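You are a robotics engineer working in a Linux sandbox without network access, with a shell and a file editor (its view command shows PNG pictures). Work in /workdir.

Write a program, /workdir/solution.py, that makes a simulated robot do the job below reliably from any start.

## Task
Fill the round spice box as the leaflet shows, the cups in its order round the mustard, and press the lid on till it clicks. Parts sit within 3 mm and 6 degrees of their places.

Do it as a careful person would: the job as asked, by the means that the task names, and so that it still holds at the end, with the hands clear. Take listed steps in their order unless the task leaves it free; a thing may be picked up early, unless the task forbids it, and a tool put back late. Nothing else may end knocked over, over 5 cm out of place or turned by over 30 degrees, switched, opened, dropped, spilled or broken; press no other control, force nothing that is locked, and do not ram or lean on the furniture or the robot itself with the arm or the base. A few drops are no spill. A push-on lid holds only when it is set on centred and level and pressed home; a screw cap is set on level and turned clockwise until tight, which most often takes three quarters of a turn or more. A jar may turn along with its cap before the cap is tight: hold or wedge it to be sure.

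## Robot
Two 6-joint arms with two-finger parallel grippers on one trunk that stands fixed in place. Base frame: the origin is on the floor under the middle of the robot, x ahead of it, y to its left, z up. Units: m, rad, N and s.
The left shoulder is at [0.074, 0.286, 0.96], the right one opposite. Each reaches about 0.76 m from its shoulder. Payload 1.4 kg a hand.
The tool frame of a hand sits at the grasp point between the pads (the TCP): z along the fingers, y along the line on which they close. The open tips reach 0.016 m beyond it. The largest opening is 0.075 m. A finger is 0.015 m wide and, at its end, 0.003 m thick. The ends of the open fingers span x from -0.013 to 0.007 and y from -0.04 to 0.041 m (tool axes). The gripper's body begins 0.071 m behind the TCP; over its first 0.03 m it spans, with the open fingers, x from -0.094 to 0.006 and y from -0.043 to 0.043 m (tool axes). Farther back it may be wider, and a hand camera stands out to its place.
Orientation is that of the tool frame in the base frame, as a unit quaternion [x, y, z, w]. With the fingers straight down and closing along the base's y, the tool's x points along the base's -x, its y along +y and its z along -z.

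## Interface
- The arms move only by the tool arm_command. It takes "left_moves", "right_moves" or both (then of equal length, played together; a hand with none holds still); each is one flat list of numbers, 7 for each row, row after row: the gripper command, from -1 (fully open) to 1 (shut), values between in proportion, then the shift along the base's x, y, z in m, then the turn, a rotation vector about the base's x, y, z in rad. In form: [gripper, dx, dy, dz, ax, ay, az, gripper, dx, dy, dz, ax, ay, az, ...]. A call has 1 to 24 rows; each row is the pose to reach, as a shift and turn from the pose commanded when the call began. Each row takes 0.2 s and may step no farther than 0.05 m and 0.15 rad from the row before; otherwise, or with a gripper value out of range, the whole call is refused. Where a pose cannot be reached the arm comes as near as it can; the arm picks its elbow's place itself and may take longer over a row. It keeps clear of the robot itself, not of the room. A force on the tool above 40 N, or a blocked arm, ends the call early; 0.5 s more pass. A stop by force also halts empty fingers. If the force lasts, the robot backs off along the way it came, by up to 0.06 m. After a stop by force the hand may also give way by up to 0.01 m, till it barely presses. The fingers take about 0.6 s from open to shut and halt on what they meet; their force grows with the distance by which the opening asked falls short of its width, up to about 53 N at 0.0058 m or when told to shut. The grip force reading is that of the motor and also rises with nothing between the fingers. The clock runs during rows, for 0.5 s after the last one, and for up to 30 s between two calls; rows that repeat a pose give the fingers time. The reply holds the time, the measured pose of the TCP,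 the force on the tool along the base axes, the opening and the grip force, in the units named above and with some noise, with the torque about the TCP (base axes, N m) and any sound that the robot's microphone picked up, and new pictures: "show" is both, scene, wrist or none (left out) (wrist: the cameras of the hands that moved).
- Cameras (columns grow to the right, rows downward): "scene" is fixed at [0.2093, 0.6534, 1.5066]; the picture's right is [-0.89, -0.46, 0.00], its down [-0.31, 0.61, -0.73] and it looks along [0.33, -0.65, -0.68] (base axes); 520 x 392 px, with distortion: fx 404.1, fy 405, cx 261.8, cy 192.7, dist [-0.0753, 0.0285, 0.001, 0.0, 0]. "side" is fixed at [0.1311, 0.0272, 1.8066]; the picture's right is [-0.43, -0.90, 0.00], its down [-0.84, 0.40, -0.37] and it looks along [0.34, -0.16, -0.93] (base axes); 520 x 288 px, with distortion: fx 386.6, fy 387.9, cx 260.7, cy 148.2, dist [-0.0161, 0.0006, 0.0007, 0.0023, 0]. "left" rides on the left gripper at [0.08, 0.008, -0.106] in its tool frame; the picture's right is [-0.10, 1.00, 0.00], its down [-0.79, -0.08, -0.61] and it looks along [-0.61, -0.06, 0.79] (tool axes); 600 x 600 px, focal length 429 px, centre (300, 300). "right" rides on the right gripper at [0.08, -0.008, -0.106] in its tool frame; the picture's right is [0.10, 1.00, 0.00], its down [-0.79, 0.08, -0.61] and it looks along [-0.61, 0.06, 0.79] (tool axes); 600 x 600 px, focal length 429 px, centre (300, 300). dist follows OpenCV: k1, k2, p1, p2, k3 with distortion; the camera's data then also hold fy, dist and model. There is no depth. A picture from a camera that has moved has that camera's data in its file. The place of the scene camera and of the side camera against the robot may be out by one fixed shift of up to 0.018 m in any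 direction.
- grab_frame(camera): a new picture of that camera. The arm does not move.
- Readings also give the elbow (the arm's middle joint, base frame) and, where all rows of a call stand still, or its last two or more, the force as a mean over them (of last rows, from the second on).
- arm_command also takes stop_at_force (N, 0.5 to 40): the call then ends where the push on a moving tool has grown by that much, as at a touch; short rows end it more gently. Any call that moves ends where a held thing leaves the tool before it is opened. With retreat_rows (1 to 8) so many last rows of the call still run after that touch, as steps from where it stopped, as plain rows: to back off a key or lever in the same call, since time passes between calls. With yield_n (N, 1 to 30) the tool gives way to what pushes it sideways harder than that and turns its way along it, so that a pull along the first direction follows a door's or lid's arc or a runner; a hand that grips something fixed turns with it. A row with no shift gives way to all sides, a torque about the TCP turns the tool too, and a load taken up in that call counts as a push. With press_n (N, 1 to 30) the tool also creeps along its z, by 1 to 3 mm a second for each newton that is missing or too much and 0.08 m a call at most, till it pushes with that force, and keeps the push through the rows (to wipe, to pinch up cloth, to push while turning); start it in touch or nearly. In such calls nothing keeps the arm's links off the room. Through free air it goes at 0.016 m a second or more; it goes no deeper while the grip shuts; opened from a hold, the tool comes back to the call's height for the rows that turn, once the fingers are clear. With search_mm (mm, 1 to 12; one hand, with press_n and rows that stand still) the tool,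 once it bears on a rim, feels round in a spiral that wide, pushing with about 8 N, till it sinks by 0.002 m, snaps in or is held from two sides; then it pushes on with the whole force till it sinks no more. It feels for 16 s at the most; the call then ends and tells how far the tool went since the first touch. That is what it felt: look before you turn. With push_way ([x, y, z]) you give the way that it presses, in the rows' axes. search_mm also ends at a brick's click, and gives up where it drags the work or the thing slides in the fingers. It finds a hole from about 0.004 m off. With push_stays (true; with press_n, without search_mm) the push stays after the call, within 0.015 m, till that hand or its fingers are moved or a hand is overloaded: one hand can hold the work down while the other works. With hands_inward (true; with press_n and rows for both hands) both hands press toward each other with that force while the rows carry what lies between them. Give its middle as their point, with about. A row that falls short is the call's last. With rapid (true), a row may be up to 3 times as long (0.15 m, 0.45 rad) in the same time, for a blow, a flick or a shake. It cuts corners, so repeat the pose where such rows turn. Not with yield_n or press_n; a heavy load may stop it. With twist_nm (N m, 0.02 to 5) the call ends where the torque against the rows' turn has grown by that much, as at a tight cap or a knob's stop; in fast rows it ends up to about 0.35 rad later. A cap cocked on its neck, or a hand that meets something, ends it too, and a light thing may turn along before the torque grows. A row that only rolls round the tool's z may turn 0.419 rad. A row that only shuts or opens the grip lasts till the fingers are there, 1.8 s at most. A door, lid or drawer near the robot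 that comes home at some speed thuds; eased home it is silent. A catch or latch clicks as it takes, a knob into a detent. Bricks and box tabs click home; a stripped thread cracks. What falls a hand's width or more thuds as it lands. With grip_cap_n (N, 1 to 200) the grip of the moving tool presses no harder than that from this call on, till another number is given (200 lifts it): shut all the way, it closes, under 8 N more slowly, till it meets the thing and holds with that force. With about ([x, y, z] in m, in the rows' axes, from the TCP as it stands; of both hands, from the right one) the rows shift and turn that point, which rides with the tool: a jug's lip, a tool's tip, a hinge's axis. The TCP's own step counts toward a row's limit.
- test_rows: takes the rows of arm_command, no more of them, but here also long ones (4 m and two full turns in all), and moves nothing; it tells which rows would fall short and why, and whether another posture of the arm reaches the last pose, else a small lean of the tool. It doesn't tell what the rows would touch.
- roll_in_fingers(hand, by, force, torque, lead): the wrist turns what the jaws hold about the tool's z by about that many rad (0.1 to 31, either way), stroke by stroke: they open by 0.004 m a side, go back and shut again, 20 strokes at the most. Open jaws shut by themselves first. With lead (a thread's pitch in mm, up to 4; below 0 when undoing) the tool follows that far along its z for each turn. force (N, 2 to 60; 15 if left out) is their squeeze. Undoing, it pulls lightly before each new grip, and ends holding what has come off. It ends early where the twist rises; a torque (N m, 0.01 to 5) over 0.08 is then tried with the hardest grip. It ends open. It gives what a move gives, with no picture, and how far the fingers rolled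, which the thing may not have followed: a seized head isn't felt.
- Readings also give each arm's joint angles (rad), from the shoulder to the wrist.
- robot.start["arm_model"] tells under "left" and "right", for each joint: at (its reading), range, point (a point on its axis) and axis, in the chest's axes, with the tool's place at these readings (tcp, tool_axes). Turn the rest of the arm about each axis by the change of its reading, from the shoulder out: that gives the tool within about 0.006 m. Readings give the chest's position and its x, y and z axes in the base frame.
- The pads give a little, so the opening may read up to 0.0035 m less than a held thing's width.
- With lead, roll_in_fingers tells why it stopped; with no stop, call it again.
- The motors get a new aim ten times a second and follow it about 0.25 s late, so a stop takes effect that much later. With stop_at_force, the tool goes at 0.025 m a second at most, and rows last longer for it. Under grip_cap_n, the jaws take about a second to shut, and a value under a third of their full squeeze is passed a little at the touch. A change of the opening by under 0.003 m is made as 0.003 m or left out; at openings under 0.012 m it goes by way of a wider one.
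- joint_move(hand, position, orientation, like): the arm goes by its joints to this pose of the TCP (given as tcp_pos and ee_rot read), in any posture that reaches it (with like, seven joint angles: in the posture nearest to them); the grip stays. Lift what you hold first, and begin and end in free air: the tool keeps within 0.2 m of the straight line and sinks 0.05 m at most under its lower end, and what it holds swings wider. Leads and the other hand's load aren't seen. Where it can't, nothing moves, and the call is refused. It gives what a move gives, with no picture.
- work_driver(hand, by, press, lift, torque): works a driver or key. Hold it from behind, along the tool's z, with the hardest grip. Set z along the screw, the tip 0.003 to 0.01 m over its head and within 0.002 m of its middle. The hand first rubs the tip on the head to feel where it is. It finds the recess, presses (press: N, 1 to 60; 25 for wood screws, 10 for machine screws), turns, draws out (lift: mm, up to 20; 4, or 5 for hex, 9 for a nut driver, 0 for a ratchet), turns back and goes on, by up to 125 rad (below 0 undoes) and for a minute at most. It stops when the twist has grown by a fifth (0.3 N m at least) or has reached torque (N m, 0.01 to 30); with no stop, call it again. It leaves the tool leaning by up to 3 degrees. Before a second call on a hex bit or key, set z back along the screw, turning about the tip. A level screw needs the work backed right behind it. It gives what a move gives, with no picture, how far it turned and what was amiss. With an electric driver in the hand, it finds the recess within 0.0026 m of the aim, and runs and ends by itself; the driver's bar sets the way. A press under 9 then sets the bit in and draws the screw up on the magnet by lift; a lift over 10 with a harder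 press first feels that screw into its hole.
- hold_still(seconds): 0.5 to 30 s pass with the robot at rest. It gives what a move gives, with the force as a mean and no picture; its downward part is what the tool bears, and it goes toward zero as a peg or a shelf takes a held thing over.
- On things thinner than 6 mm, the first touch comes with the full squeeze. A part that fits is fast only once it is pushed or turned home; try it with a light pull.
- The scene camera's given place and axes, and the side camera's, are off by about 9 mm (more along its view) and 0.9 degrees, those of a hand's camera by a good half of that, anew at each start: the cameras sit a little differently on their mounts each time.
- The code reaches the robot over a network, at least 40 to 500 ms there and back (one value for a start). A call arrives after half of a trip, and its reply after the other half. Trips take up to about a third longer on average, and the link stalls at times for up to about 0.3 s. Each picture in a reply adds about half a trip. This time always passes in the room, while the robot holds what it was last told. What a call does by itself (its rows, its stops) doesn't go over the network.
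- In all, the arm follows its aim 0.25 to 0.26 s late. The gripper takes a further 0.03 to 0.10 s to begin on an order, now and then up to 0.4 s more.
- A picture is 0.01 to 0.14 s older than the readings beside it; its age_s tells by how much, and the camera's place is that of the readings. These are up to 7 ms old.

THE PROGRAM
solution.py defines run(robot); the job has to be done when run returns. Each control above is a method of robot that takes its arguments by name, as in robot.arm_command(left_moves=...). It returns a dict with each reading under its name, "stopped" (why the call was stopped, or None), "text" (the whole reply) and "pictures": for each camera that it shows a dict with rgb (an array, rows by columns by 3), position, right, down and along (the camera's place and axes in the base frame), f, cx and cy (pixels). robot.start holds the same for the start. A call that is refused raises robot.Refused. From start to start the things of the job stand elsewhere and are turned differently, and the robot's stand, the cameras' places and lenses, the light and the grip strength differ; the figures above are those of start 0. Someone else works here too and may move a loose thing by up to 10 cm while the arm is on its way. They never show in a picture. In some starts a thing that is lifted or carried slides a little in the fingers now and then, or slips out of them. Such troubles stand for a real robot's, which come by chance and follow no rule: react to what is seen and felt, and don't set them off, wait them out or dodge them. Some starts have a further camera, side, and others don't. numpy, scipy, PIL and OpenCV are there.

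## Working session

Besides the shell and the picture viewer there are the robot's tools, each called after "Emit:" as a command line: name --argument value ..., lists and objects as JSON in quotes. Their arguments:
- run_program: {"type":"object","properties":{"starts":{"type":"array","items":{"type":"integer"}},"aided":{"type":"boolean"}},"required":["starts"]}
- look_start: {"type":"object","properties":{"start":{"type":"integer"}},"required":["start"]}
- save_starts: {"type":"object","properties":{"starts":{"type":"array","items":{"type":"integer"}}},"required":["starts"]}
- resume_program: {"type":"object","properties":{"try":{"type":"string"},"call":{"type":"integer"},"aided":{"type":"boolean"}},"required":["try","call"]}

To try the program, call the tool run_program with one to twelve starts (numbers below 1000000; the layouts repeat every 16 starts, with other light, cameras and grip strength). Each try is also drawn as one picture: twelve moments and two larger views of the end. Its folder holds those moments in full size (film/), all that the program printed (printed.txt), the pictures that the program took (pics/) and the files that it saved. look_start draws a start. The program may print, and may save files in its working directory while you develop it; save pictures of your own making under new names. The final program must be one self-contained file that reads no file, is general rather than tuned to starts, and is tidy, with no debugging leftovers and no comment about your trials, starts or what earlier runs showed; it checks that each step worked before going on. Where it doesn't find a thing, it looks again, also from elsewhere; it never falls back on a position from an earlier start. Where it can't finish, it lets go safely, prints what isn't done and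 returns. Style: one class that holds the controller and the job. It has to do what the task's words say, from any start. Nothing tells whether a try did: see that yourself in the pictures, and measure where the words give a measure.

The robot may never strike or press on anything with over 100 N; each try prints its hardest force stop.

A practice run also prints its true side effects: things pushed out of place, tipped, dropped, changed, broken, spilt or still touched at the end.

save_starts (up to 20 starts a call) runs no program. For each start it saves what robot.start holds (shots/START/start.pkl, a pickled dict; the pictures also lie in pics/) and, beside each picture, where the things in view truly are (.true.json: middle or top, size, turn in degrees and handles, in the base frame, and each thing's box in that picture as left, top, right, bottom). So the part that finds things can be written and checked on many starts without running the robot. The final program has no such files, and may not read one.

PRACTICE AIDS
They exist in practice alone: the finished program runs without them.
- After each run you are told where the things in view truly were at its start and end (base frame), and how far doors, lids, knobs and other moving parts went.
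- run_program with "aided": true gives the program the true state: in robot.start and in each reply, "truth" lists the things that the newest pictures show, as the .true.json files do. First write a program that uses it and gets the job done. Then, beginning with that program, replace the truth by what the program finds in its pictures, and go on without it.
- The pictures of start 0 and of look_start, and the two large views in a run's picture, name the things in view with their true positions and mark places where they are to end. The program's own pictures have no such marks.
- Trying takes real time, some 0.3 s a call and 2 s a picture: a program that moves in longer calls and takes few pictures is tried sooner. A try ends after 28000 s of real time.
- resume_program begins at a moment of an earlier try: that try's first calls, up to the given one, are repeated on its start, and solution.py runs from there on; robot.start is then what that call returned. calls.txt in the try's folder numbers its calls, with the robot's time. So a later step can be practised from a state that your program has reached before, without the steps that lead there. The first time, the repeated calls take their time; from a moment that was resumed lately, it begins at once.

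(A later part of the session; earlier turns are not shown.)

```bash
cd /workdir; wc -l src/*; cat dev/build.sh
```

```text
  224 src/a_geo.py
  170 src/b1_vis.py
  222 src/b2_shapes.py
   42 src/b3_cal.py
   44 src/b4_plan.py
  420 src/c_job.py
 1122 total
#!/bin/bash
# dev/build.sh [dbg [extra files]]
cd /workdir
if [ "$1" = dbg ]; then shift; cat src/*.py dev/rec.py dev/dbg.py "$@" > solution.py; else cat src/*.py > solution.py; fi
python3 -m py_compile solution.py && wc -l solution.py
```

```bash
cd /workdir; cat src/c_job.py
```

```text
class SpiceBoxJob:
    """Steers both arms through the job. The left one brings plate and lid, the right one all else."""

    def __init__(self, robot):
        self.robot, self.reading = robot, robot.start
        self.left, self.right = read_arm(robot.start, "left"), read_arm(robot.start, "right")
        self.table = WORKTOP
        self.poses = {}  # where each thing was last seen
        self.packed = {}  # the parts in the box, each in the axes of what carries it
        self.tries = dict.fromkeys(PLACES, 0)

    # Moving

    def joints(self, arm):
        return joints_for(arm, read_tool(self.reading, arm.hand))[0]

    def tool(self, arm):
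        return true_tool(arm, self.joints(arm))

    def opening(self, arm):
        return self.reading[arm.hand + "_opening"]

    def lag(self, arm):
        """How far friction holds each joint behind its command."""
        return np.clip(joints_for(arm, arm.command)[0] - arm.sag - self.joints(arm), -JOINT_LAG, JOINT_LAG)

    def send(self, arm, poses, **options):
        """Command these poses, a row for each; tells whether the rows ran to their end."""
        rows = [[1 - 2 * arm.opening / WIDE_OPEN, *difference(pose, arm.command)] for pose in poses]
        self.reading = self.robot.arm_command(**{arm.hand + "_moves": np.ravel(rows).tolist()}, **options)
        arrived = not self.reading["stopped"] and "out of reach" not in self.reading["text"]
        arm.command = poses[-1] if arrived and "press_n" not in options else read_tool(self.reading, arm.hand)
        return arrived

    def move(self, arm, *goals, pace, rest=1):
        """Go straight from pose to pose, leading each joint by as much as weight and friction hold it back."""
        lag, poses = self.lag(arm), []
        last = joints_for(arm, arm.command)[0] - arm.sag - lag
        for goal in goals:
            for pose in path(arm, true_tool(arm, last), pulled_in(arm, goal), pace):
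                aim = readings_for(arm, pose)
                lag, last = np.clip(lag + 3 * (aim - last), -JOINT_LAG, JOINT_LAG), aim
                poses.append(tool_at(arm, aim + lag + arm.sag))
        poses += poses[-1:] * rest
        arrived = all(self.send(arm, poses[first:first + 24]) for first in range(0, len(poses), 24))
        if arrived:
            arm.sag = np.clip(arm.sag + np.clip(0.4 * (last - self.joints(arm)), -0.003, 0.003), -0.03, 0.03)
        return arrived

    def set_fingers(self, arm, opening, force=20):
        """Open or shut the fingers, with the joints eased so that the hand stays where it is."""
        self.send(arm, [tool_at(arm, joints_for(arm, arm.command)[0] - self.lag(arm))])
        arm.opening = opening
        self.send(arm, [arm.command] * 4, grip_cap_n=force)

    def obstacles(self, but=None):
        return np.vstack([posts_at(KINDS[name], pose) for name, pose in self.poses.items() if name != but]
                         + [(0, 0, self.table, 2)])

    def lifted(self, arm, pose):
        """The pose, raised till the hand and its load are above all that stands on the table."""
        top = max(self.obstacles(arm.load and arm.load.name)[:, 2].max(), self.table + BOX_HEIGHT)
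        if arm.load:
            lowest = bulk(KINDS[arm.load.name], pose @ arm.load.held)[:, 2].min() - 0.011
        else:
            lowest = apply(pose, hand_points(arm.opening))[:, 2].min() - 0.028
        return shift(max(top - lowest, 0) * Z) @ pose

    def rise(self, arm):
        above = self.lifted(arm, self.tool(arm))
        return above[2, 3] < self.tool(arm)[2, 3] + 0.004 or self.move(arm, above, pace=0.012)

    def travel(self, arm, goal):
        """Go up, and across to the goal or to a safe height over it, and let the arm come to rest."""
        if self.rise(arm):
            self.move(arm, self.lifted(arm, goal), pace=0.025 if arm.load else 0.035, rest=7)

    def park(self, arm):
        self.travel(arm, placed(hand_down(0, 0), arm.points[0] * (1, 1, 0) + (0.3, 0, self.table + 0.2)))

    # Looking

    def view(self, arm):
        """A new picture from this hand's camera, with its own fingers marked as hiding the scene."""
        picture = self.robot.grab_frame(camera=arm.hand)["pictures"][arm.hand]
        view = make_view(picture, self.tool(arm) @ arm.mount)
        view.joints, view.steel = self.joints(arm), arm.steel
        view.clear[round(view.centre[1] + 0.33 * view.focal):] = 0
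        for side in (1, -1):
            corners = finger_corners(self.opening(arm), side, np.r_[FINGER_OUTLINE, FINGER_ROOT])
            view = without(view, apply(self.tool(arm), corners), convex=False)
        return view

    def look_at(self, arm, point, heading, tilt, lean, distance):
        """Look at a point from these angles (in degrees), tilting further where reach is short."""
        heading = bearing(point - arm.points[0]) + heading * DEG
        for tilt in range(tilt, max(tilt, 25) + 1):
            pose = hand_down(heading, tilt * DEG, lean * DEG)
            pose = placed(pose, point - apply(pose @ arm.mount, distance * SIGHT))
            if leeway(arm, pose) > 0.005:
                break
        self.rise(arm)
        arm.opening = WIDE_OPEN
        self.travel(arm, pose)
        return self.view(arm)

    def lookouts(self, arm, name):
        """Where and how to look for a thing: at its last place from three sides, then all over the table."""
        for angles in (NEAR, (40, 0, 0, 0.3), (-40, 0, 0, 0.3)):
            if name in self.poses:
                yield origin(self.poses[name]), angles
        inward = -np.sign(arm.points[0, 1])
        for reach, swing in product((0.49, 0.6, 0.36), (0, 25, 50, -25)):
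            point = arm.points[0] * (1, 1, 0) + reach * toward(inward * swing * DEG) + (self.table + 0.02) * Z
            yield point, (0, 0, 0, 0.34)

    def place_of(self, name):
        return self.poses[carrier(name)] @ PLACES[name]

    def notice(self, view, name):
        """Note where the view shows things of this one's kind; gives the names of those seen."""
        kind = KINDS[name]
        names = [other for other in KINDS if KINDS[other] is kind]
        expected = [self.poses[other] for other in names if other in self.poses]
        if kind in (BOX, CUP):
            poses = spot(view, kind, self.table + TRAY_FLOOR - kind.bottom, expected)
        else:
            box = self.poses["box"]
            poses = spot(without(view, bulk(BOX, box)), kind, self.table + TRAY_FLOOR - kind.bottom, expected)
            if self.tries[names[0]]:
                poses += [pose for pose in spot(view, kind, self.place_of(name)[2, 3], expected)
                          if norm(origin(pose - box)) < BOX_RADIUS]
        seen = {}
        for pose in poses:
            free = [other for other in names if other not in seen and (kind is not CUP or other == spice_in(view, pose))]
            if free:
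                seen[min(free, key=lambda other: norm(origin(self.poses[other] - pose))
                         if other in self.poses else 0.03)] = pose
        for other, pose in seen.items():
            before = bearing(self.poses[other][:3, 0] if other in self.poses else -X)
            self.poses[other] = facing_like(kind, pose, before)
        return list(seen)

    def find(self, arm, name):
        """Look for a thing till it is seen from near by; gives that view."""
        for point, angles in self.lookouts(arm, name):
            view = self.look_at(arm, point, *angles)
            if name not in self.notice(view, name):
                continue
            if angles == NEAR and norm(origin(self.poses[name]) - point) < 0.03:
                return view
            view = self.look_at(arm, origin(self.poses[name]), angles[0], *NEAR[1:])
            if name in self.notice(view, name):
                return view
        raise RuntimeError(f"the {name} cannot be found")

    def calibrate(self, arm):
        """Measure an arm's errors by looking at the cups from many sides; gives the height of their rims."""
        arm.mount, rims = placed(arm.mount, CAMERAS[arm.hand]), self.table + TRAY_FLOOR + CUP_HEIGHT
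        for point, angles in self.lookouts(arm, "mustard"):
            cups = spot(self.look_at(arm, point, *angles), CUP, rims)
            if len(cups) < 4:
                continue
            middle = np.mean([origin(cup) for cup in cups], 0)
            views = [self.look_at(arm, middle, *angles) for angles in SURVEY]
            cups = [(view, cup) for view in views for cup in spot(view, CUP, middle[2])]
            if len(cups) < 2 * len(views):
                continue
            solve_mount(arm, views)
            arm.steel = np.median([rim_colour(view, cup) for view, cup in cups], 0)
            height, error = solve_calibration(
                arm, [(spice_in(view, cup), view.joints, origin(inv(view.pose) @ cup)) for view, cup in cups])
            if error < 0.0015:
                return height
        raise RuntimeError(f"the {arm.hand} arm cannot be calibrated on the cups")

    def carrier_shape(self, name):
        """The outline of what a part is set on."""
        if name == "lid":
            plate = self.packed["plate"]
            return lambda eye: np.r_[box_wall(eye), moved(plate_shape(apply(inv(plate), eye)), plate)]
        if name in SLOTS:
            return plate_shape
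        return lambda eye: box_shape(eye, [self.packed[cup] for cup in CUPS if cup in self.packed])

    def track(self, view, name, shape, doubt=LEVEL):
        """Refine the pose of a thing that is about where it was; tells whether it is there."""
        found = fit(view, shape, self.poses[name], doubt)
        there = found.support > 0.8 * KINDS[name].support and found.seen > 0.05
        if there:
            self.poses[name] = found.pose
        return there

    def settle(self, view, name):
        """Refine the pose of a part that rests near its place, where its height is known."""
        pose, place = self.poses[name], self.place_of(name)
        ray = origin(pose - view.pose)
        self.poses[name] = placed(place @ levelled(inv(place) @ pose), origin(pose) + ray * (place - pose)[2, 3] / ray[2])
        self.track(view, name, KINDS[name].shape, SLIDING)

    # Handling

    def holds(self, arm):
        """Whether the load is still in the fingers; forgets it if not."""
        if arm.load and self.opening(arm) < KINDS[arm.load.name].width - 0.005:
            arm.load = None
        return arm.load is not None

    def steer(self, arm, goal, heights, measure, tolerances):
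        """Come down on a goal, lining up at each of these heights over it; measure() gives the goal anew.

        The hand always arrives from above, so that friction holds it back in the same way each time.
        """
        stage = misses = 0
        for _ in range(6 * len(heights)):
            hop = [shift((heights[stage] + 0.007) * Z) @ goal] if misses or not stage else []
            self.move(arm, *hop, shift(heights[stage] * Z) @ goal, pace=0.006)
            seen = measure()
            if seen is None:
                return False
            goal = shift(np.clip(0.5 * origin(goal - seen), -0.0007, 0.0007)) @ seen
            error = origin(seen - self.tool(arm)) + heights[stage] * Z
            level = 0.0015 if stage == len(heights) - 1 else 0.0045
            if norm(error[:2]) < tolerances[stage] + 0.0002 * misses and abs(error[2]) < level + 0.0005 * misses:
                stage, misses = stage + 1, 0
            elif misses == 4:
                stage, misses = 0, 0
            else:
                misses += 1
            if stage == len(heights):
                return True
        return False

    def pick(self, arm, name):
        """Take a part where it was last seen; tells whether the hand has it."""
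        kind = KINDS[name]
        plan = plan_transfer(arm, kind, self.poses[name], self.place_of(name), self.obstacles(name))

        def measure():
            view = self.view(arm)
            there = self.track(view, name, kind.whole) or self.track(view, name, kind.whole, kind.doubt)
            return self.poses[name] @ plan.take if there else None

        arm.opening = plan.opening
        self.travel(arm, self.poses[name] @ plan.take)
        if not self.steer(arm, self.poses[name] @ plan.take, (0.04, 0.019, 0), measure, (0.004, 0.002, 0.0012)):
            return False
        taken = self.tool(arm)
        held = inv(taken) @ self.poses[name] @ plan.take @ plan.held
        held[1, 3] = plan.held[1, 3]
        self.set_fingers(arm, 0, kind.force)
        if abs(self.opening(arm) - kind.width) > 0.004:
            self.set_fingers(arm, plan.opening)
            return False
        self.packed.pop(name, None)
        arm.load = SimpleNamespace(name=name, held=held, source=self.poses[name], taken=taken)
        return True

    def sight(self, arm, resting=False):
        """Look at the load and its place with the right hand's camera; gives the pose that joins them."""
        if not self.holds(arm):
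            return None
        name, kind = arm.load.name, KINDS[arm.load.name]
        view, tool = self.view(self.right), self.tool(arm)
        self.poses[name] = tool @ arm.load.held
        if arm is self.left:
            view = without(view, apply(tool, hand_points(self.opening(arm))))
        plain = arm is self.left or (self.poses[name] - self.place_of(name))[2, 3] > kind.heights[0] - 0.007
        if plain and not self.track(view, name, kind.whole, HELD_END_ON if name in SLOTS else HELD):
            return None
        if not self.track(without(view, bulk(kind, self.poses[name])), carrier(name), self.carrier_shape(name),
                          SLIDING if arm is self.left else LEVEL):
            return None
        if resting:
            self.settle(view, name)
        arm.load.held = inv(tool) @ self.poses[name]
        return self.place_of(name) @ inv(arm.load.held)

    def place(self, arm):
        """Bring the load to its place; tells whether it got there."""
        name, heights = arm.load.name, KINDS[arm.load.name].heights
        if arm is self.left:
            view = self.look_at(self.right, origin(self.poses["box"]), *WATCH)
            if not self.track(view, "box", self.carrier_shape(name)):
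                return False
        goal = self.place_of(name) @ inv(arm.load.held)
        self.travel(arm, goal)
        if not self.holds(arm) or not self.steer(arm, goal, heights, lambda: self.sight(arm), [0.0012] * len(heights)):
            return False
        if arm is self.left:
            return True
        # A hand's camera judges the distance of its own load poorly; a touch on the floor tells it.
        sag = arm.sag
        self.move(arm, shift(-0.006 * Z) @ self.place_of(name) @ inv(arm.load.held), pace=0.004)
        goal, arm.sag = self.sight(arm, resting=True), sag
        return goal is not None and self.steer(arm, goal, [0], lambda: self.sight(arm), [0.0007])

    def let_go(self, arm):
        self.set_fingers(arm, KINDS[arm.load.name].openings[-1])
        arm.load = None
        self.rise(arm)

    def put_back(self, arm):
        """Set down what the hand still holds where it was taken from."""
        if self.holds(arm):
            self.poses[arm.load.name] = arm.load.source
            self.travel(arm, arm.load.taken)
            self.move(arm, arm.load.taken, pace=0.008)
            self.let_go(arm)

    def press_lid(self):
        """Press the held lid home; tells whether it clicked."""
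        for _ in range(3):
            self.send(self.left, [self.left.command] * 6, press_n=30, push_way=[0, 0, -1], search_mm=4)
            if "click" in self.reading["text"]:
                return True
        return False

    # The job

    def draw_box_near(self):
        """Hook the box by its rim and draw it to where both arms reach all of it, about level with the nearest cup."""
        arm = self.right
        line = max(arm.points[0, 0] + 0.35, min(self.poses[cup][0, 3] for cup in CUPS) - 0.03)
        for _ in range(4):
            middle = origin(self.poses["box"])
            if middle[0] < line + 0.012:
                return
            hook = shift(middle + (-0.04, 0, -0.014)) @ hand_down(bearing(middle - arm.points[0]), 20 * DEG) @ shift(-PAD)
            self.travel(arm, hook)
            if self.track(self.view(arm), "box", box_shape):
                self.set_fingers(arm, 0.01)
                self.move(arm, hook, *(shift((line - middle[0] - slack) * X) @ hook for slack in (0.026, 0.012)), pace=0.008)
                self.poses["box"] = shift((line - middle[0]) * X) @ self.poses["box"]
            self.find(arm, "box")
        raise RuntimeError("the box cannot be brought within reach")

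    def in_place(self, name):
        """Whether a part was last seen well within the 3 mm and 6 degrees that are allowed."""
        if name not in self.packed:
            return False
        place = PLACES[name]
        error = difference(facing_like(KINDS[name], self.packed[name], bearing(place[:3, 0])), place)
        share = min(0.55 + 0.12 * self.tries[name], 0.95)
        return norm(error[:3]) < 0.003 * share and norm(error[3:]) < 6 * DEG * share

    def inspect(self, names, view):
        """Note which of these parts the view shows in the box, and where."""
        seen, base = self.notice(view, names[0]), carrier(names[0])
        if KINDS[names[-1]] is not KINDS[names[0]]:
            seen += self.notice(view, names[-1])
        for name in seen:
            pose, place = self.poses[name], self.place_of(name)
            if name not in ("plate", "lid") and norm(origin(pose - place)) < 0.01 and pose[2, 2] > np.cos(8 * DEG):
                self.settle(view, name)
        turns = [wrapped(bearing(origin(inv(self.poses[base]) @ self.poses[cup])) - bearing(origin(PLACES[cup])))
                 for cup in RING if cup in seen and norm(origin(self.poses[cup] - self.place_of(cup))) < 0.01]
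        self.poses[base] = self.poses[base] @ turn(Z * np.median(turns or 0))
        for name in names:
            self.packed.pop(name, None)
            if name in seen and norm(origin(self.poses[name] - self.poses[base])) < BOX_INSIDE:
                self.packed[name] = inv(self.poses[base]) @ self.poses[name]

    def pack(self, arm, names):
        """Bring these parts to their places in turn, and go back to any that is not there."""
        while astray := [name for name in names if not self.in_place(name)]:
            name = astray[0]
            if self.tries[name] == 6:
                raise RuntimeError(f"the {name} will not go into its place")
            if arm is self.left:
                self.park(self.right)
            self.find(arm, name)
            self.tries[name] += 1
            if self.pick(arm, name) and self.place(arm):
                if name == "lid":
                    self.press_lid()
                self.let_go(arm)
            self.put_back(arm)
            if arm is self.left:
                self.park(arm)
                view = self.view(self.right)
                self.track(view, "box", box_wall, SLIDING)
            else:
                view = self.find(arm, carrier(name))
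            self.inspect(names, view)

    def fill(self):
        self.park(self.left)
        self.table = self.calibrate(self.right) - CUP_HEIGHT - TRAY_FLOOR
        for name in CUPS + ("box",):
            if name not in self.poses:
                self.find(self.right, name)
        self.draw_box_near()
        away = bearing(origin(self.poses["box"]) - self.right.points[0])
        self.poses["box"] = facing_like(BOX, self.poses["box"], away + 188 * DEG)
        self.pack(self.right, CUPS)
        self.park(self.right)
        self.calibrate(self.left)
        box = self.poses["box"]
        self.find(self.left, "box")
        self.left.stand, self.poses["box"] = shift(origin(box - self.poses["box"])), box
        self.find(self.left, "lid")
        self.pack(self.left, ("plate",))
        self.pack(self.right, tuple(SLOTS))
        self.pack(self.left, ("lid",))

    def run(self):
        try:
            self.fill()
        except (RuntimeError, self.robot.Refused) as trouble:
            print(f"Stopped: {trouble}. Not done:", ", ".join(name for name in PLACES if not self.in_place(name)))
        for arm in (self.left, self.right):
            self.put_back(arm)
            self.park(arm)


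def run(robot):
    SpiceBoxJob(robot).run()
```

```bash
cd /workdir; cat src/a_geo.py src/b1_vis.py
```

```text
"""Fill the round spice box as its leaflet shows and press the lid on.

Each arm first calibrates its joints and its camera on the round things in view. Every part is then
picked, measured in the fingers and steered to its place by the hand camera, and checked there.
Poses are 4 x 4 matrices in the base frame; lengths are in metres.
"""
from itertools import product
from types import SimpleNamespace

import cv2
import numpy as np
from numpy.linalg import inv, norm
from scipy.optimize import least_squares
from scipy.spatial.transform import Rotation

DEG = np.pi / 180
X, Y, Z = np.eye(3)
SQUARE = ((-1, -1), (1, -1), (1, 1), (-1, 1), (-1, -1))

# The leaflet: the cups clockwise round the mustard, and the spoon's slot over the last of them.
RING = ("urad dal", "chilli", "turmeric", "chana dal", "fennel", "cumin")
CUPS = ("mustard",) + RING
STICKS = ("first stick", "second stick")
RING_RADIUS, SLOT_RADIUS = 0.0505, 0.042

# The parts. Cups, box and plate have their origin in the middle of their rim; the x of box and plate
# points to the last cup and the spoon's slot. The lid has its origin in the middle of its lower edge.
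# Sticks and spoon have theirs in their middle, with x along them, toward the spoon's bowl.
CUP_RADIUS, CUP_INSIDE, CUP_BODY, CUP_HEIGHT = 0.0241, 0.0204, 0.023, 0.036
BOX_RADIUS, BOX_INSIDE, BOX_HEIGHT = 0.0796, 0.076, 0.048
PLATE_RADIUS, PLATE_FLOOR = 0.0795, -0.0047
LID_RADIUS = 0.084
TRAY_FLOOR = 0.004
WORKTOP = 0.75  # a usual table's height, which serves until the table is measured

# The spices beside the steel of their cups, as logarithms: red, red over green, green over blue.
COLOURS = {"mustard": (-1.26, 0.03, 0.0), "urad dal": (-0.11, 0.02, 0.08), "chilli": (-0.31, 0.74, 0.05),
           "turmeric": (-0.27, 0.26, 0.81), "chana dal": (-0.24, 0.36, 0.49), "fennel": (-0.5, -0.14, 0.41),
           "cumin": (-0.58, 0.15, 0.19)}
BRASS, CINNAMON = (0.11, 0.28), (0.37, 0.15)

# A finger's outline in the hand's picture, in tool axes; y counts outward from the pad.
FINGER_OUTLINE = np.array([(-0.026, 0, -0.0136), (-0.005, 0, 0.0138), (0.0063, 0, 0.015),
                           (0.006, 0.0028, 0.016), (0.006, 0.0084, -0.011), (0.006, 0.0186, -0.036)])
FINGER_ROOT = np.array([(0.006, 0.027, -0.058), (-0.09, 0.027, -0.058), (-0.09, 0, -0.058)])
WIDE_OPEN = 0.075
CAMERAS = {"left": (0.08, 0.008, -0.106), "right": (0.08, -0.008, -0.106)}
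PAD = np.array((-0.001, 0, 0.010))  # where the fingers take hold, in tool axes
SIGHT = np.array((0, -0.25, 0.968))  # the line of sight past the fingers, in camera axes
JOINTS = [0, 1, 3, 4, 5, 6]
JOINT_LAG = np.array([0.0022, 0.005, 0.002, 0.0025, 0.003, 0.002])

# Ways to look at a point: heading, tilt and lean of the hand in degrees, and the camera's distance.
SURVEY = ((80, 0, -10, 0.24), (45, 15, 10, 0.22), (0, -8, 0, 0.3), (0, 25, 0, 0.26), (-45, 15, -10, 0.22),
          (-80, 0, 10, 0.24), (0, 0, 20, 0.2), (0, 10, 0, 0.17), (0, 0, -20, 0.2))
NEAR, WATCH = (0, 0, 0, 0.25), (25, 33, 0, 0.32)

# How far a pose is in doubt: along x, y and z, about them, and along the line of sight.
LOOSE = (0.006, 0.006, 0.004, 0.03, 0.03, 0.1, 1)
LYING = (0.006, 0.006, 0.001, 0.004, 0.004, 0.1, 1)
LEVEL = (0.004, 0.004, 0.003, 0.004, 0.004, 0.03, 1)
SLIDING = (0.004, 0.004, 0.00002, 0.0002, 0.0002, 0.03, 1)
HELD = (0.002, 0.002, 0.002, 0.02, 0.02, 0.02, 1)
HELD_END_ON = (0.002, 0.002, 0.002, 0.01, 0.01, 0.02, 0.0002)


def turn(vector):
    """The pose that turns by a rotation vector."""
    pose = np.eye(4)
    pose[:3, :3] = cv2.Rodrigues(np.asarray(vector, float))[0]
    return pose


def shift(vector):
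    """The pose that shifts by a vector."""
    pose = np.eye(4)
    pose[:3, 3] = vector
    return pose


def origin(pose):
    return pose[:3, 3].copy()


def placed(pose, point):
    """The pose with its origin moved to the point."""
    return shift(point - origin(pose)) @ pose


def levelled(pose):
    return placed(turn(Z * bearing(pose[:3, 0])), origin(pose))


def nudged(pose, change):
    """The pose shifted by change[:3] and turned about its origin by change[3:]."""
    return placed(turn(change[3:]) @ pose, origin(pose) + change[:3])


def difference(goal, pose):
    """The change that nudges the pose to the goal."""
    rotation = Rotation.from_matrix(goal[:3, :3] @ pose[:3, :3].T)
    return np.r_[origin(goal) - origin(pose), rotation.as_rotvec()]


def apply(pose, points):
    return np.asarray(points) @ pose[:3, :3].T + pose[:3, 3]


def unit(vectors):
    return vectors / (norm(vectors, axis=-1, keepdims=True) + 1e-12)


def bearing(vector):
    return np.arctan2(vector[1], vector[0])


def toward(angle):
    return np.stack([np.cos(angle), np.sin(angle), np.zeros_like(angle)], -1)


def wrapped(angle, period=2 * np.pi):
    return (angle + period / 2) % period - period / 2


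def hand_down(heading, tilt, lean=0.0):
    """Fingers down and camera behind; tilted toward the heading, then leant about it."""
    return turn(Z * heading) @ turn(X * lean) @ turn(Y * (np.pi - tilt))


def read_tool(reading, hand):
    """The tool's pose as the motors tell it."""
    return placed(turn(Rotation.from_quat(reading[hand + "_ee_rot"]).as_rotvec()), reading[hand + "_tcp_pos"])


def read_camera(picture):
    axes = np.array([picture["right"], picture["down"], picture["along"]]).T
    return placed(turn(Rotation.from_matrix(axes).as_rotvec()), picture["position"])


def read_arm(start, hand):
    """An arm's dimensions, from the robot's own model of it, and its state."""
    model, chest = start["arm_model"][hand], np.array(start["chest position"])
    points = np.array(model["point"])[JOINTS] + chest
    axes = unit(np.array(model["axis"])[JOINTS])
    tool = shift(np.array(model["tcp"]) + chest)
    tool[:3, :3] = Rotation.from_matrix(np.array(model["tool_axes"]).T).as_matrix()
    wrist = points[5] + axes[5] * ((points[4] - points[5]) @ axes[5])
    arm = SimpleNamespace(
        points=points, axes=axes, tool=tool, at=np.array(model["at"])[JOINTS],
        limits=np.array(model["range"])[JOINTS], wrist=apply(inv(tool), wrist),
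        shoulder=norm((points[1] - points[0])[:2]), upper=norm(points[2] - points[1]),
        fore=norm(points[3] - points[2]), link=norm(wrist - points[3]), sign=np.ones(6), zero=np.zeros(6),
        hand=hand, mount=inv(read_tool(start, hand)) @ read_camera(start["pictures"][hand]),
        stand=np.eye(4), offsets=np.zeros(6), gains=np.zeros(6), middle=np.zeros(6),
        command=read_tool(start, hand), sag=np.zeros(6), opening=WIDE_OPEN, steel=np.zeros(3), load=None)
    angles = joints_for(arm, tool)[0]
    arm.sign = np.sign(joints_for(arm, tool_at(arm, arm.at + 0.02))[0] - angles)
    arm.zero = arm.at - arm.sign * angles
    return arm


def tool_at(arm, joints):
    """Forward kinematics."""
    pose = np.eye(4)
    for point, axis, angle in zip(arm.points, arm.axes, joints - arm.at):
        link = turn(axis * angle)
        link[:3, 3] = point - link[:3, :3] @ point
        pose = pose @ link
    return pose @ arm.tool


def joints_for(arm, pose):
    """Inverse kinematics, elbow up: the joint angles, and how much reach is to spare."""
    wrist = apply(pose, arm.wrist) - arm.points[0]
    swing = bearing(wrist)
    out, side, along = toward(swing), toward(swing + np.pi / 2), pose[:3, 2]
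    pitch = np.arctan2(along @ out, along[2]) % (2 * np.pi)
    ahead = wrist @ out - arm.shoulder - arm.link * np.sin(pitch)
    up = wrist[2] + arm.points[0, 2] - arm.points[1, 2] - arm.link * np.cos(pitch)
    span = np.hypot(ahead, up)
    elbow = np.arccos(np.clip((span ** 2 - arm.upper ** 2 - arm.fore ** 2) / (2 * arm.upper * arm.fore), -1, 1))
    shoulder = np.arctan2(ahead, up) - np.arctan2(arm.fore * np.sin(elbow), arm.upper + arm.fore * np.cos(elbow))
    roll = np.arctan2(side @ pose[:3, 0], side @ pose[:3, 1])
    angles = np.array([swing, shoulder, elbow, pitch - shoulder - elbow, np.arcsin(along @ side), roll])
    return arm.zero + arm.sign * angles, arm.upper + arm.fore - span


def true_tool(arm, joints):
    """Where the tool truly is when the joints read these angles."""
    return arm.stand @ tool_at(arm, joints + arm.offsets + arm.gains * (joints - arm.middle))


def readings_for(arm, pose):
    """The angles that the joints read when the tool truly is at this pose."""
    angles = joints_for(arm, inv(arm.stand) @ pose)[0]
    return (angles - arm.offsets + arm.gains * arm.middle) / (1 + arm.gains)


def leeway(arm, pose):
    """About how far the pose is from being out of the arm's reach."""
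    angles = readings_for(arm, pose)
    room = np.minimum(angles - arm.limits[:, 0], arm.limits[:, 1] - angles).min()
    return min(joints_for(arm, inv(arm.stand) @ pose)[1] - 0.008, 0.15 * (room - 0.04))


def pulled_in(arm, pose):
    """The pose, drawn toward the arm's foot as far as it takes to reach it."""
    for _ in range(150):
        inward = (arm.points[0] - origin(pose)) * (1, 1, 0)
        if leeway(arm, pose) >= 0 or norm(inward) < 0.25:
            break
        pose = shift(0.002 * unit(inward)) @ pose
    return pose


def path(arm, first, last, pace):
    """The tool's poses along a straight line, turning the way round that the wrist can go."""
    joints = readings_for(arm, last) - readings_for(arm, first)
    spin = joints[0] - joints[5]
    spin += wrapped(bearing(last[:3, 1]) - bearing(first[:3, 1]) - spin)
    change = difference(placed(turn(-spin * Z) @ last, origin(last)), first)
    count = int(max(norm(change[:3]) / pace, (abs(spin) + norm(change[3:])) / 0.115)) + 1
    return [pulled_in(arm, nudged(nudged(first, change * share), np.r_[0, 0, 0, spin * share * Z]))
            for share in np.arange(1, count + 1) / count]


def make_view(picture, pose):
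    """A picture made ready for measuring; "tone" holds brightness, two colour differences and warmth."""
    rgb = cv2.GaussianBlur(np.asarray(picture["rgb"], np.float32), (0, 0), 0.8)
    tone = rgb @ np.array([[1 / 3, 1, -0.5], [1 / 3, -1, -0.5], [1 / 3, 0, 1]], np.float32)
    tone = np.dstack([tone, np.log((rgb[..., 0] + 10) / (rgb[..., 2] + 10))])
    tone[..., 1:] = cv2.GaussianBlur(tone[..., 1:], (0, 0), 0.8)
    return SimpleNamespace(picture=picture, rgb=rgb, tone=tone, pose=pose, focal=picture["f"],
                           centre=np.array([picture["cx"], picture["cy"]]) - 0.5,
                           clear=np.pad(np.ones(np.subtract(rgb.shape[:2], 8), np.uint8), 4))


def project(view, points):
    local = apply(inv(view.pose), points)
    return local[..., :2] / np.maximum(local[..., 2:], 0.005) * view.focal + view.centre


def lookup(image, pixels):
    """The image's values at the nearest pixels."""
    spots = np.clip(np.rint(pixels), 0, np.subtract(image.shape[1::-1], 1)).astype(int)
    return image[spots[..., 1], spots[..., 0]]


def sample(image, pixels):
    """The image's values, interpolated, at a table of pixels."""
    return cv2.remap(image, pixels.astype(np.float32), None, cv2.INTER_LINEAR)


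def without(view, points, convex=True):
    """The view with the part that these points enclose marked as hidden."""
    corners = np.rint(project(view, points)).astype(np.int32)
    corners = cv2.convexHull(corners) if convex else corners
    clear = cv2.polylines(cv2.fillPoly(view.clear.copy(), [corners], 0), [corners], True, 0, 7)
    return SimpleNamespace(**{**vars(view), "clear": clear})


# An outline is a table with a row for each of its points: place, direction of the edge, and
# contrast: how the left of the edge, seen from above, differs from its right.
DARKER, EITHER, BRIGHTER, WARMER = range(-1, 3)


def circle(radius, height=0.0, contrast=EITHER):
    count = round(460 * np.sqrt(radius))
    angles = np.arange(count) * 2 * np.pi / count
    return np.c_[radius * toward(angles) + height * Z, toward(angles + np.pi / 2), np.full(count, contrast)]


def lines(corners, spacing=0.002, contrast=EITHER):
    corners = np.array(corners)
    spans = np.diff(corners, axis=0)
    counts = np.ceil(norm(spans, axis=1) / spacing).astype(int)
    line = np.repeat(np.arange(len(spans)), counts)
    shares = np.concatenate([np.arange(0.5, count) / count for count in counts])
    return np.c_[corners[line] + spans[line] * shares[:, None], unit(spans[line]), np.full(len(line), contrast)]


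def moved(outline, pose):
    return np.c_[apply(pose, outline[:, :3]), outline[:, 3:6] @ pose[:3, :3].T, outline[:, 6]]


def rounded(outline, eye, radius):
    """The contour, on the eye's right, of a rod of this radius along the outline (below 0: on its left)."""
    return np.c_[outline[:, :3] + radius * unit(np.cross(outline[:, 3:6], eye - outline[:, :3])), outline[:, 3:]]


def facing(outline, eye, least=0.15):
    """The part of a circle round an upright wall that is turned toward the eye."""
    return outline[np.sum(unit(outline[:, :2]) * unit(eye[:2] - outline[:, :2]), 1) > least]


def contour(points, eye, contrast):
    """The contour of the convex body round these points."""
    rays = (points - eye) @ np.linalg.svd(eye[None])[2].T
    corners = points[cv2.convexHull(np.float32(rays[:, 1:] / rays[:, :1]), returnPoints=False).ravel()]
    sense = 1 if np.cross(corners, np.roll(corners, -1, 0)).sum(0) @ eye > 0 else -1
    return lines(np.r_[corners, corners[:1]][::sense], contrast=contrast)


def trace(view, shape, pose):
    """A shape's outline as this view sees it: points, their pixels, the edges' normals and contrasts."""
    outline = moved(shape(apply(inv(pose), origin(view.pose))), pose)
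    points = outline[:, :3]
    pixels = project(view, points)
    along = unit(project(view, points + 1e-4 * outline[:, 3:6]) - pixels)
    return points, pixels, np.c_[along[:, 1], -along[:, 0]], outline[:, 6]


def relative(change, brightness):
    """A change of tone, made independent of the light."""
    return change / np.where([True, True, True, False], brightness + 30, np.float32(1.5))


def edge_strength(change, contrast):
    signed = np.where(contrast == WARMER, change[..., 3], change[..., 0] * contrast)
    return np.where(contrast == EITHER, norm(change[..., :3], axis=-1), np.maximum(signed, 0))


def grid(reach, step, heights=(0.0,)):
    """Level shifts within this reach, at each of the heights."""
    line = np.arange(-round(reach / step), round(reach / step) + 1) * step
    shifts = np.stack(np.meshgrid(line, line, heights), -1).reshape(-1, 3)
    return shifts[norm(shifts[:, :2], axis=1) <= reach + step / 2]


def around(view, pose, reach, depth):
    """Level shifts within a reach, each also moved along the line of sight by up to this depth."""
    shifts = grid(reach, 0.001, np.arange(-round(depth / 0.002), round(depth / 0.002) + 1) * 0.002)
    ray = origin(pose) - origin(view.pose)
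    return shifts + shifts[:, 2:] * (ray / ray[2] - Z)


def match(view, shape, pose, shifts):
    """How well the shape's outline lies on edges of the picture, for each shift of the pose."""
    if not hasattr(view, "slopes"):
        tone = cv2.GaussianBlur(view.tone, (0, 0), 0.9)
        brightness = cv2.blur(tone[..., 0], (15, 15))[..., None]
        view.slopes = [relative(cv2.Sobel(tone, -1, k, 1 - k, scale=1 / 8), brightness) for k in (1, 0)]
    traced = trace(view, shape, pose)
    points, _, normals, contrast = (table[::1 + len(table) * len(shifts) // 3000000] for table in traced)
    pixels = project(view, points + shifts[:, None])
    change = lookup(view.slopes[0], pixels) * normals[:, :1] + lookup(view.slopes[1], pixels) * normals[:, 1:]
    strength, seen = edge_strength(change, contrast), lookup(view.clear, pixels)
    counts = seen.sum(1)
    return np.sum(seen * strength / (strength + 0.03), 1) / np.maximum(counts, 0.8 * counts.max() + 1)


def nearest_edges(view, pixels, normals, contrast, reach):
    """How far along its normal each pixel lies from an edge, and how distinct that edge is (0 to 1)."""
    steps = np.arange(-reach - 1, reach + 1.1, 0.5)
    profile = sample(view.tone, pixels[:, None] + normals[:, None] * steps[:, None])
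    change = relative(profile[:, 2:] - profile[:, :-2], profile[..., :1].mean(1, keepdims=True))
    strength = edge_strength(change, contrast[:, None])
    before, here, after, steps = strength[:, :-2], strength[:, 1:-1], strength[:, 2:], steps[2:-2]
    distinct = here ** 2 / (here ** 2 + 0.015 ** 2) * (here >= before) * (here > after)
    best = np.arange(len(pixels)), np.argmax(distinct * np.sqrt(here) * np.exp(-(steps / reach) ** 2), 1)
    fine = 0.25 * (after - before)[best] / np.maximum((2 * here - before - after)[best], 1e-9)
    return steps[best[1]] + np.clip(fine, -0.25, 0.25), distinct[best] * lookup(view.clear, pixels)


def refine(view, shape, pose, guess, doubt):
    """Draw a shape from a pose onto the nearest edges, bound to a guess that is in doubt by so much.

    Gives the pose, the share of the outline that is in view, and the share of that which lies on edges.
    """
    ray = np.r_[unit(origin(guess - view.pose)) / doubt[6], 0, 0, 0]
    trust = np.diag(1 / np.square(doubt[:6])) + np.outer(ray, ray)
    for reach in (4, 3, 2, 2):
        points, pixels, normals, contrast = trace(view, shape, pose)
        gaps, distinct = nearest_edges(view, pixels, normals, contrast, reach)
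        pull = np.stack([np.sum((project(view, points + 1e-5 * axis) - pixels) * normals, 1) / 1e-5
                         for axis in (X, Y, Z)], 1)
        slopes = np.c_[pull, np.cross(points - origin(pose), pull)]
        change, astray = np.zeros(6), difference(pose, guess)
        for scale in (reach, reach / 2, reach / 3):
            weights = 0.5 * distinct / (1 + ((gaps - slopes @ change) / scale) ** 2)
            change = np.linalg.solve((slopes.T * weights) @ slopes + trust, slopes.T @ (weights * gaps) - trust @ astray)
        pose = nudged(pose, change)
    seen = lookup(view.clear, pixels)
    support = np.sum(distinct * (abs(gaps - slopes @ change) < 1.0)) / max(seen.sum(), 1)
    return SimpleNamespace(pose=pose, seen=seen.mean(), support=support)


def fit(view, shape, guess, doubt):
    """The best fit of a shape within twice the doubt of the guess."""
    shifts = around(view, guess, max(2 * doubt[0], 0.007), 2 * min(doubt[2], doubt[6]))
    shifts = shifts[np.argsort(-match(view, shape, guess, shifts))]
    starts = shifts[np.sort(np.unique(shifts[:, 2].round(4), return_index=True)[1])[:4]]
    fits = [refine(view, shape, shift(start) @ guess, guess, doubt) for start in (np.zeros(3), *starts)]
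    return max(fits, key=lambda found: found.support - 0.03 * norm(origin(found.pose - guess) / doubt[:3]))
```

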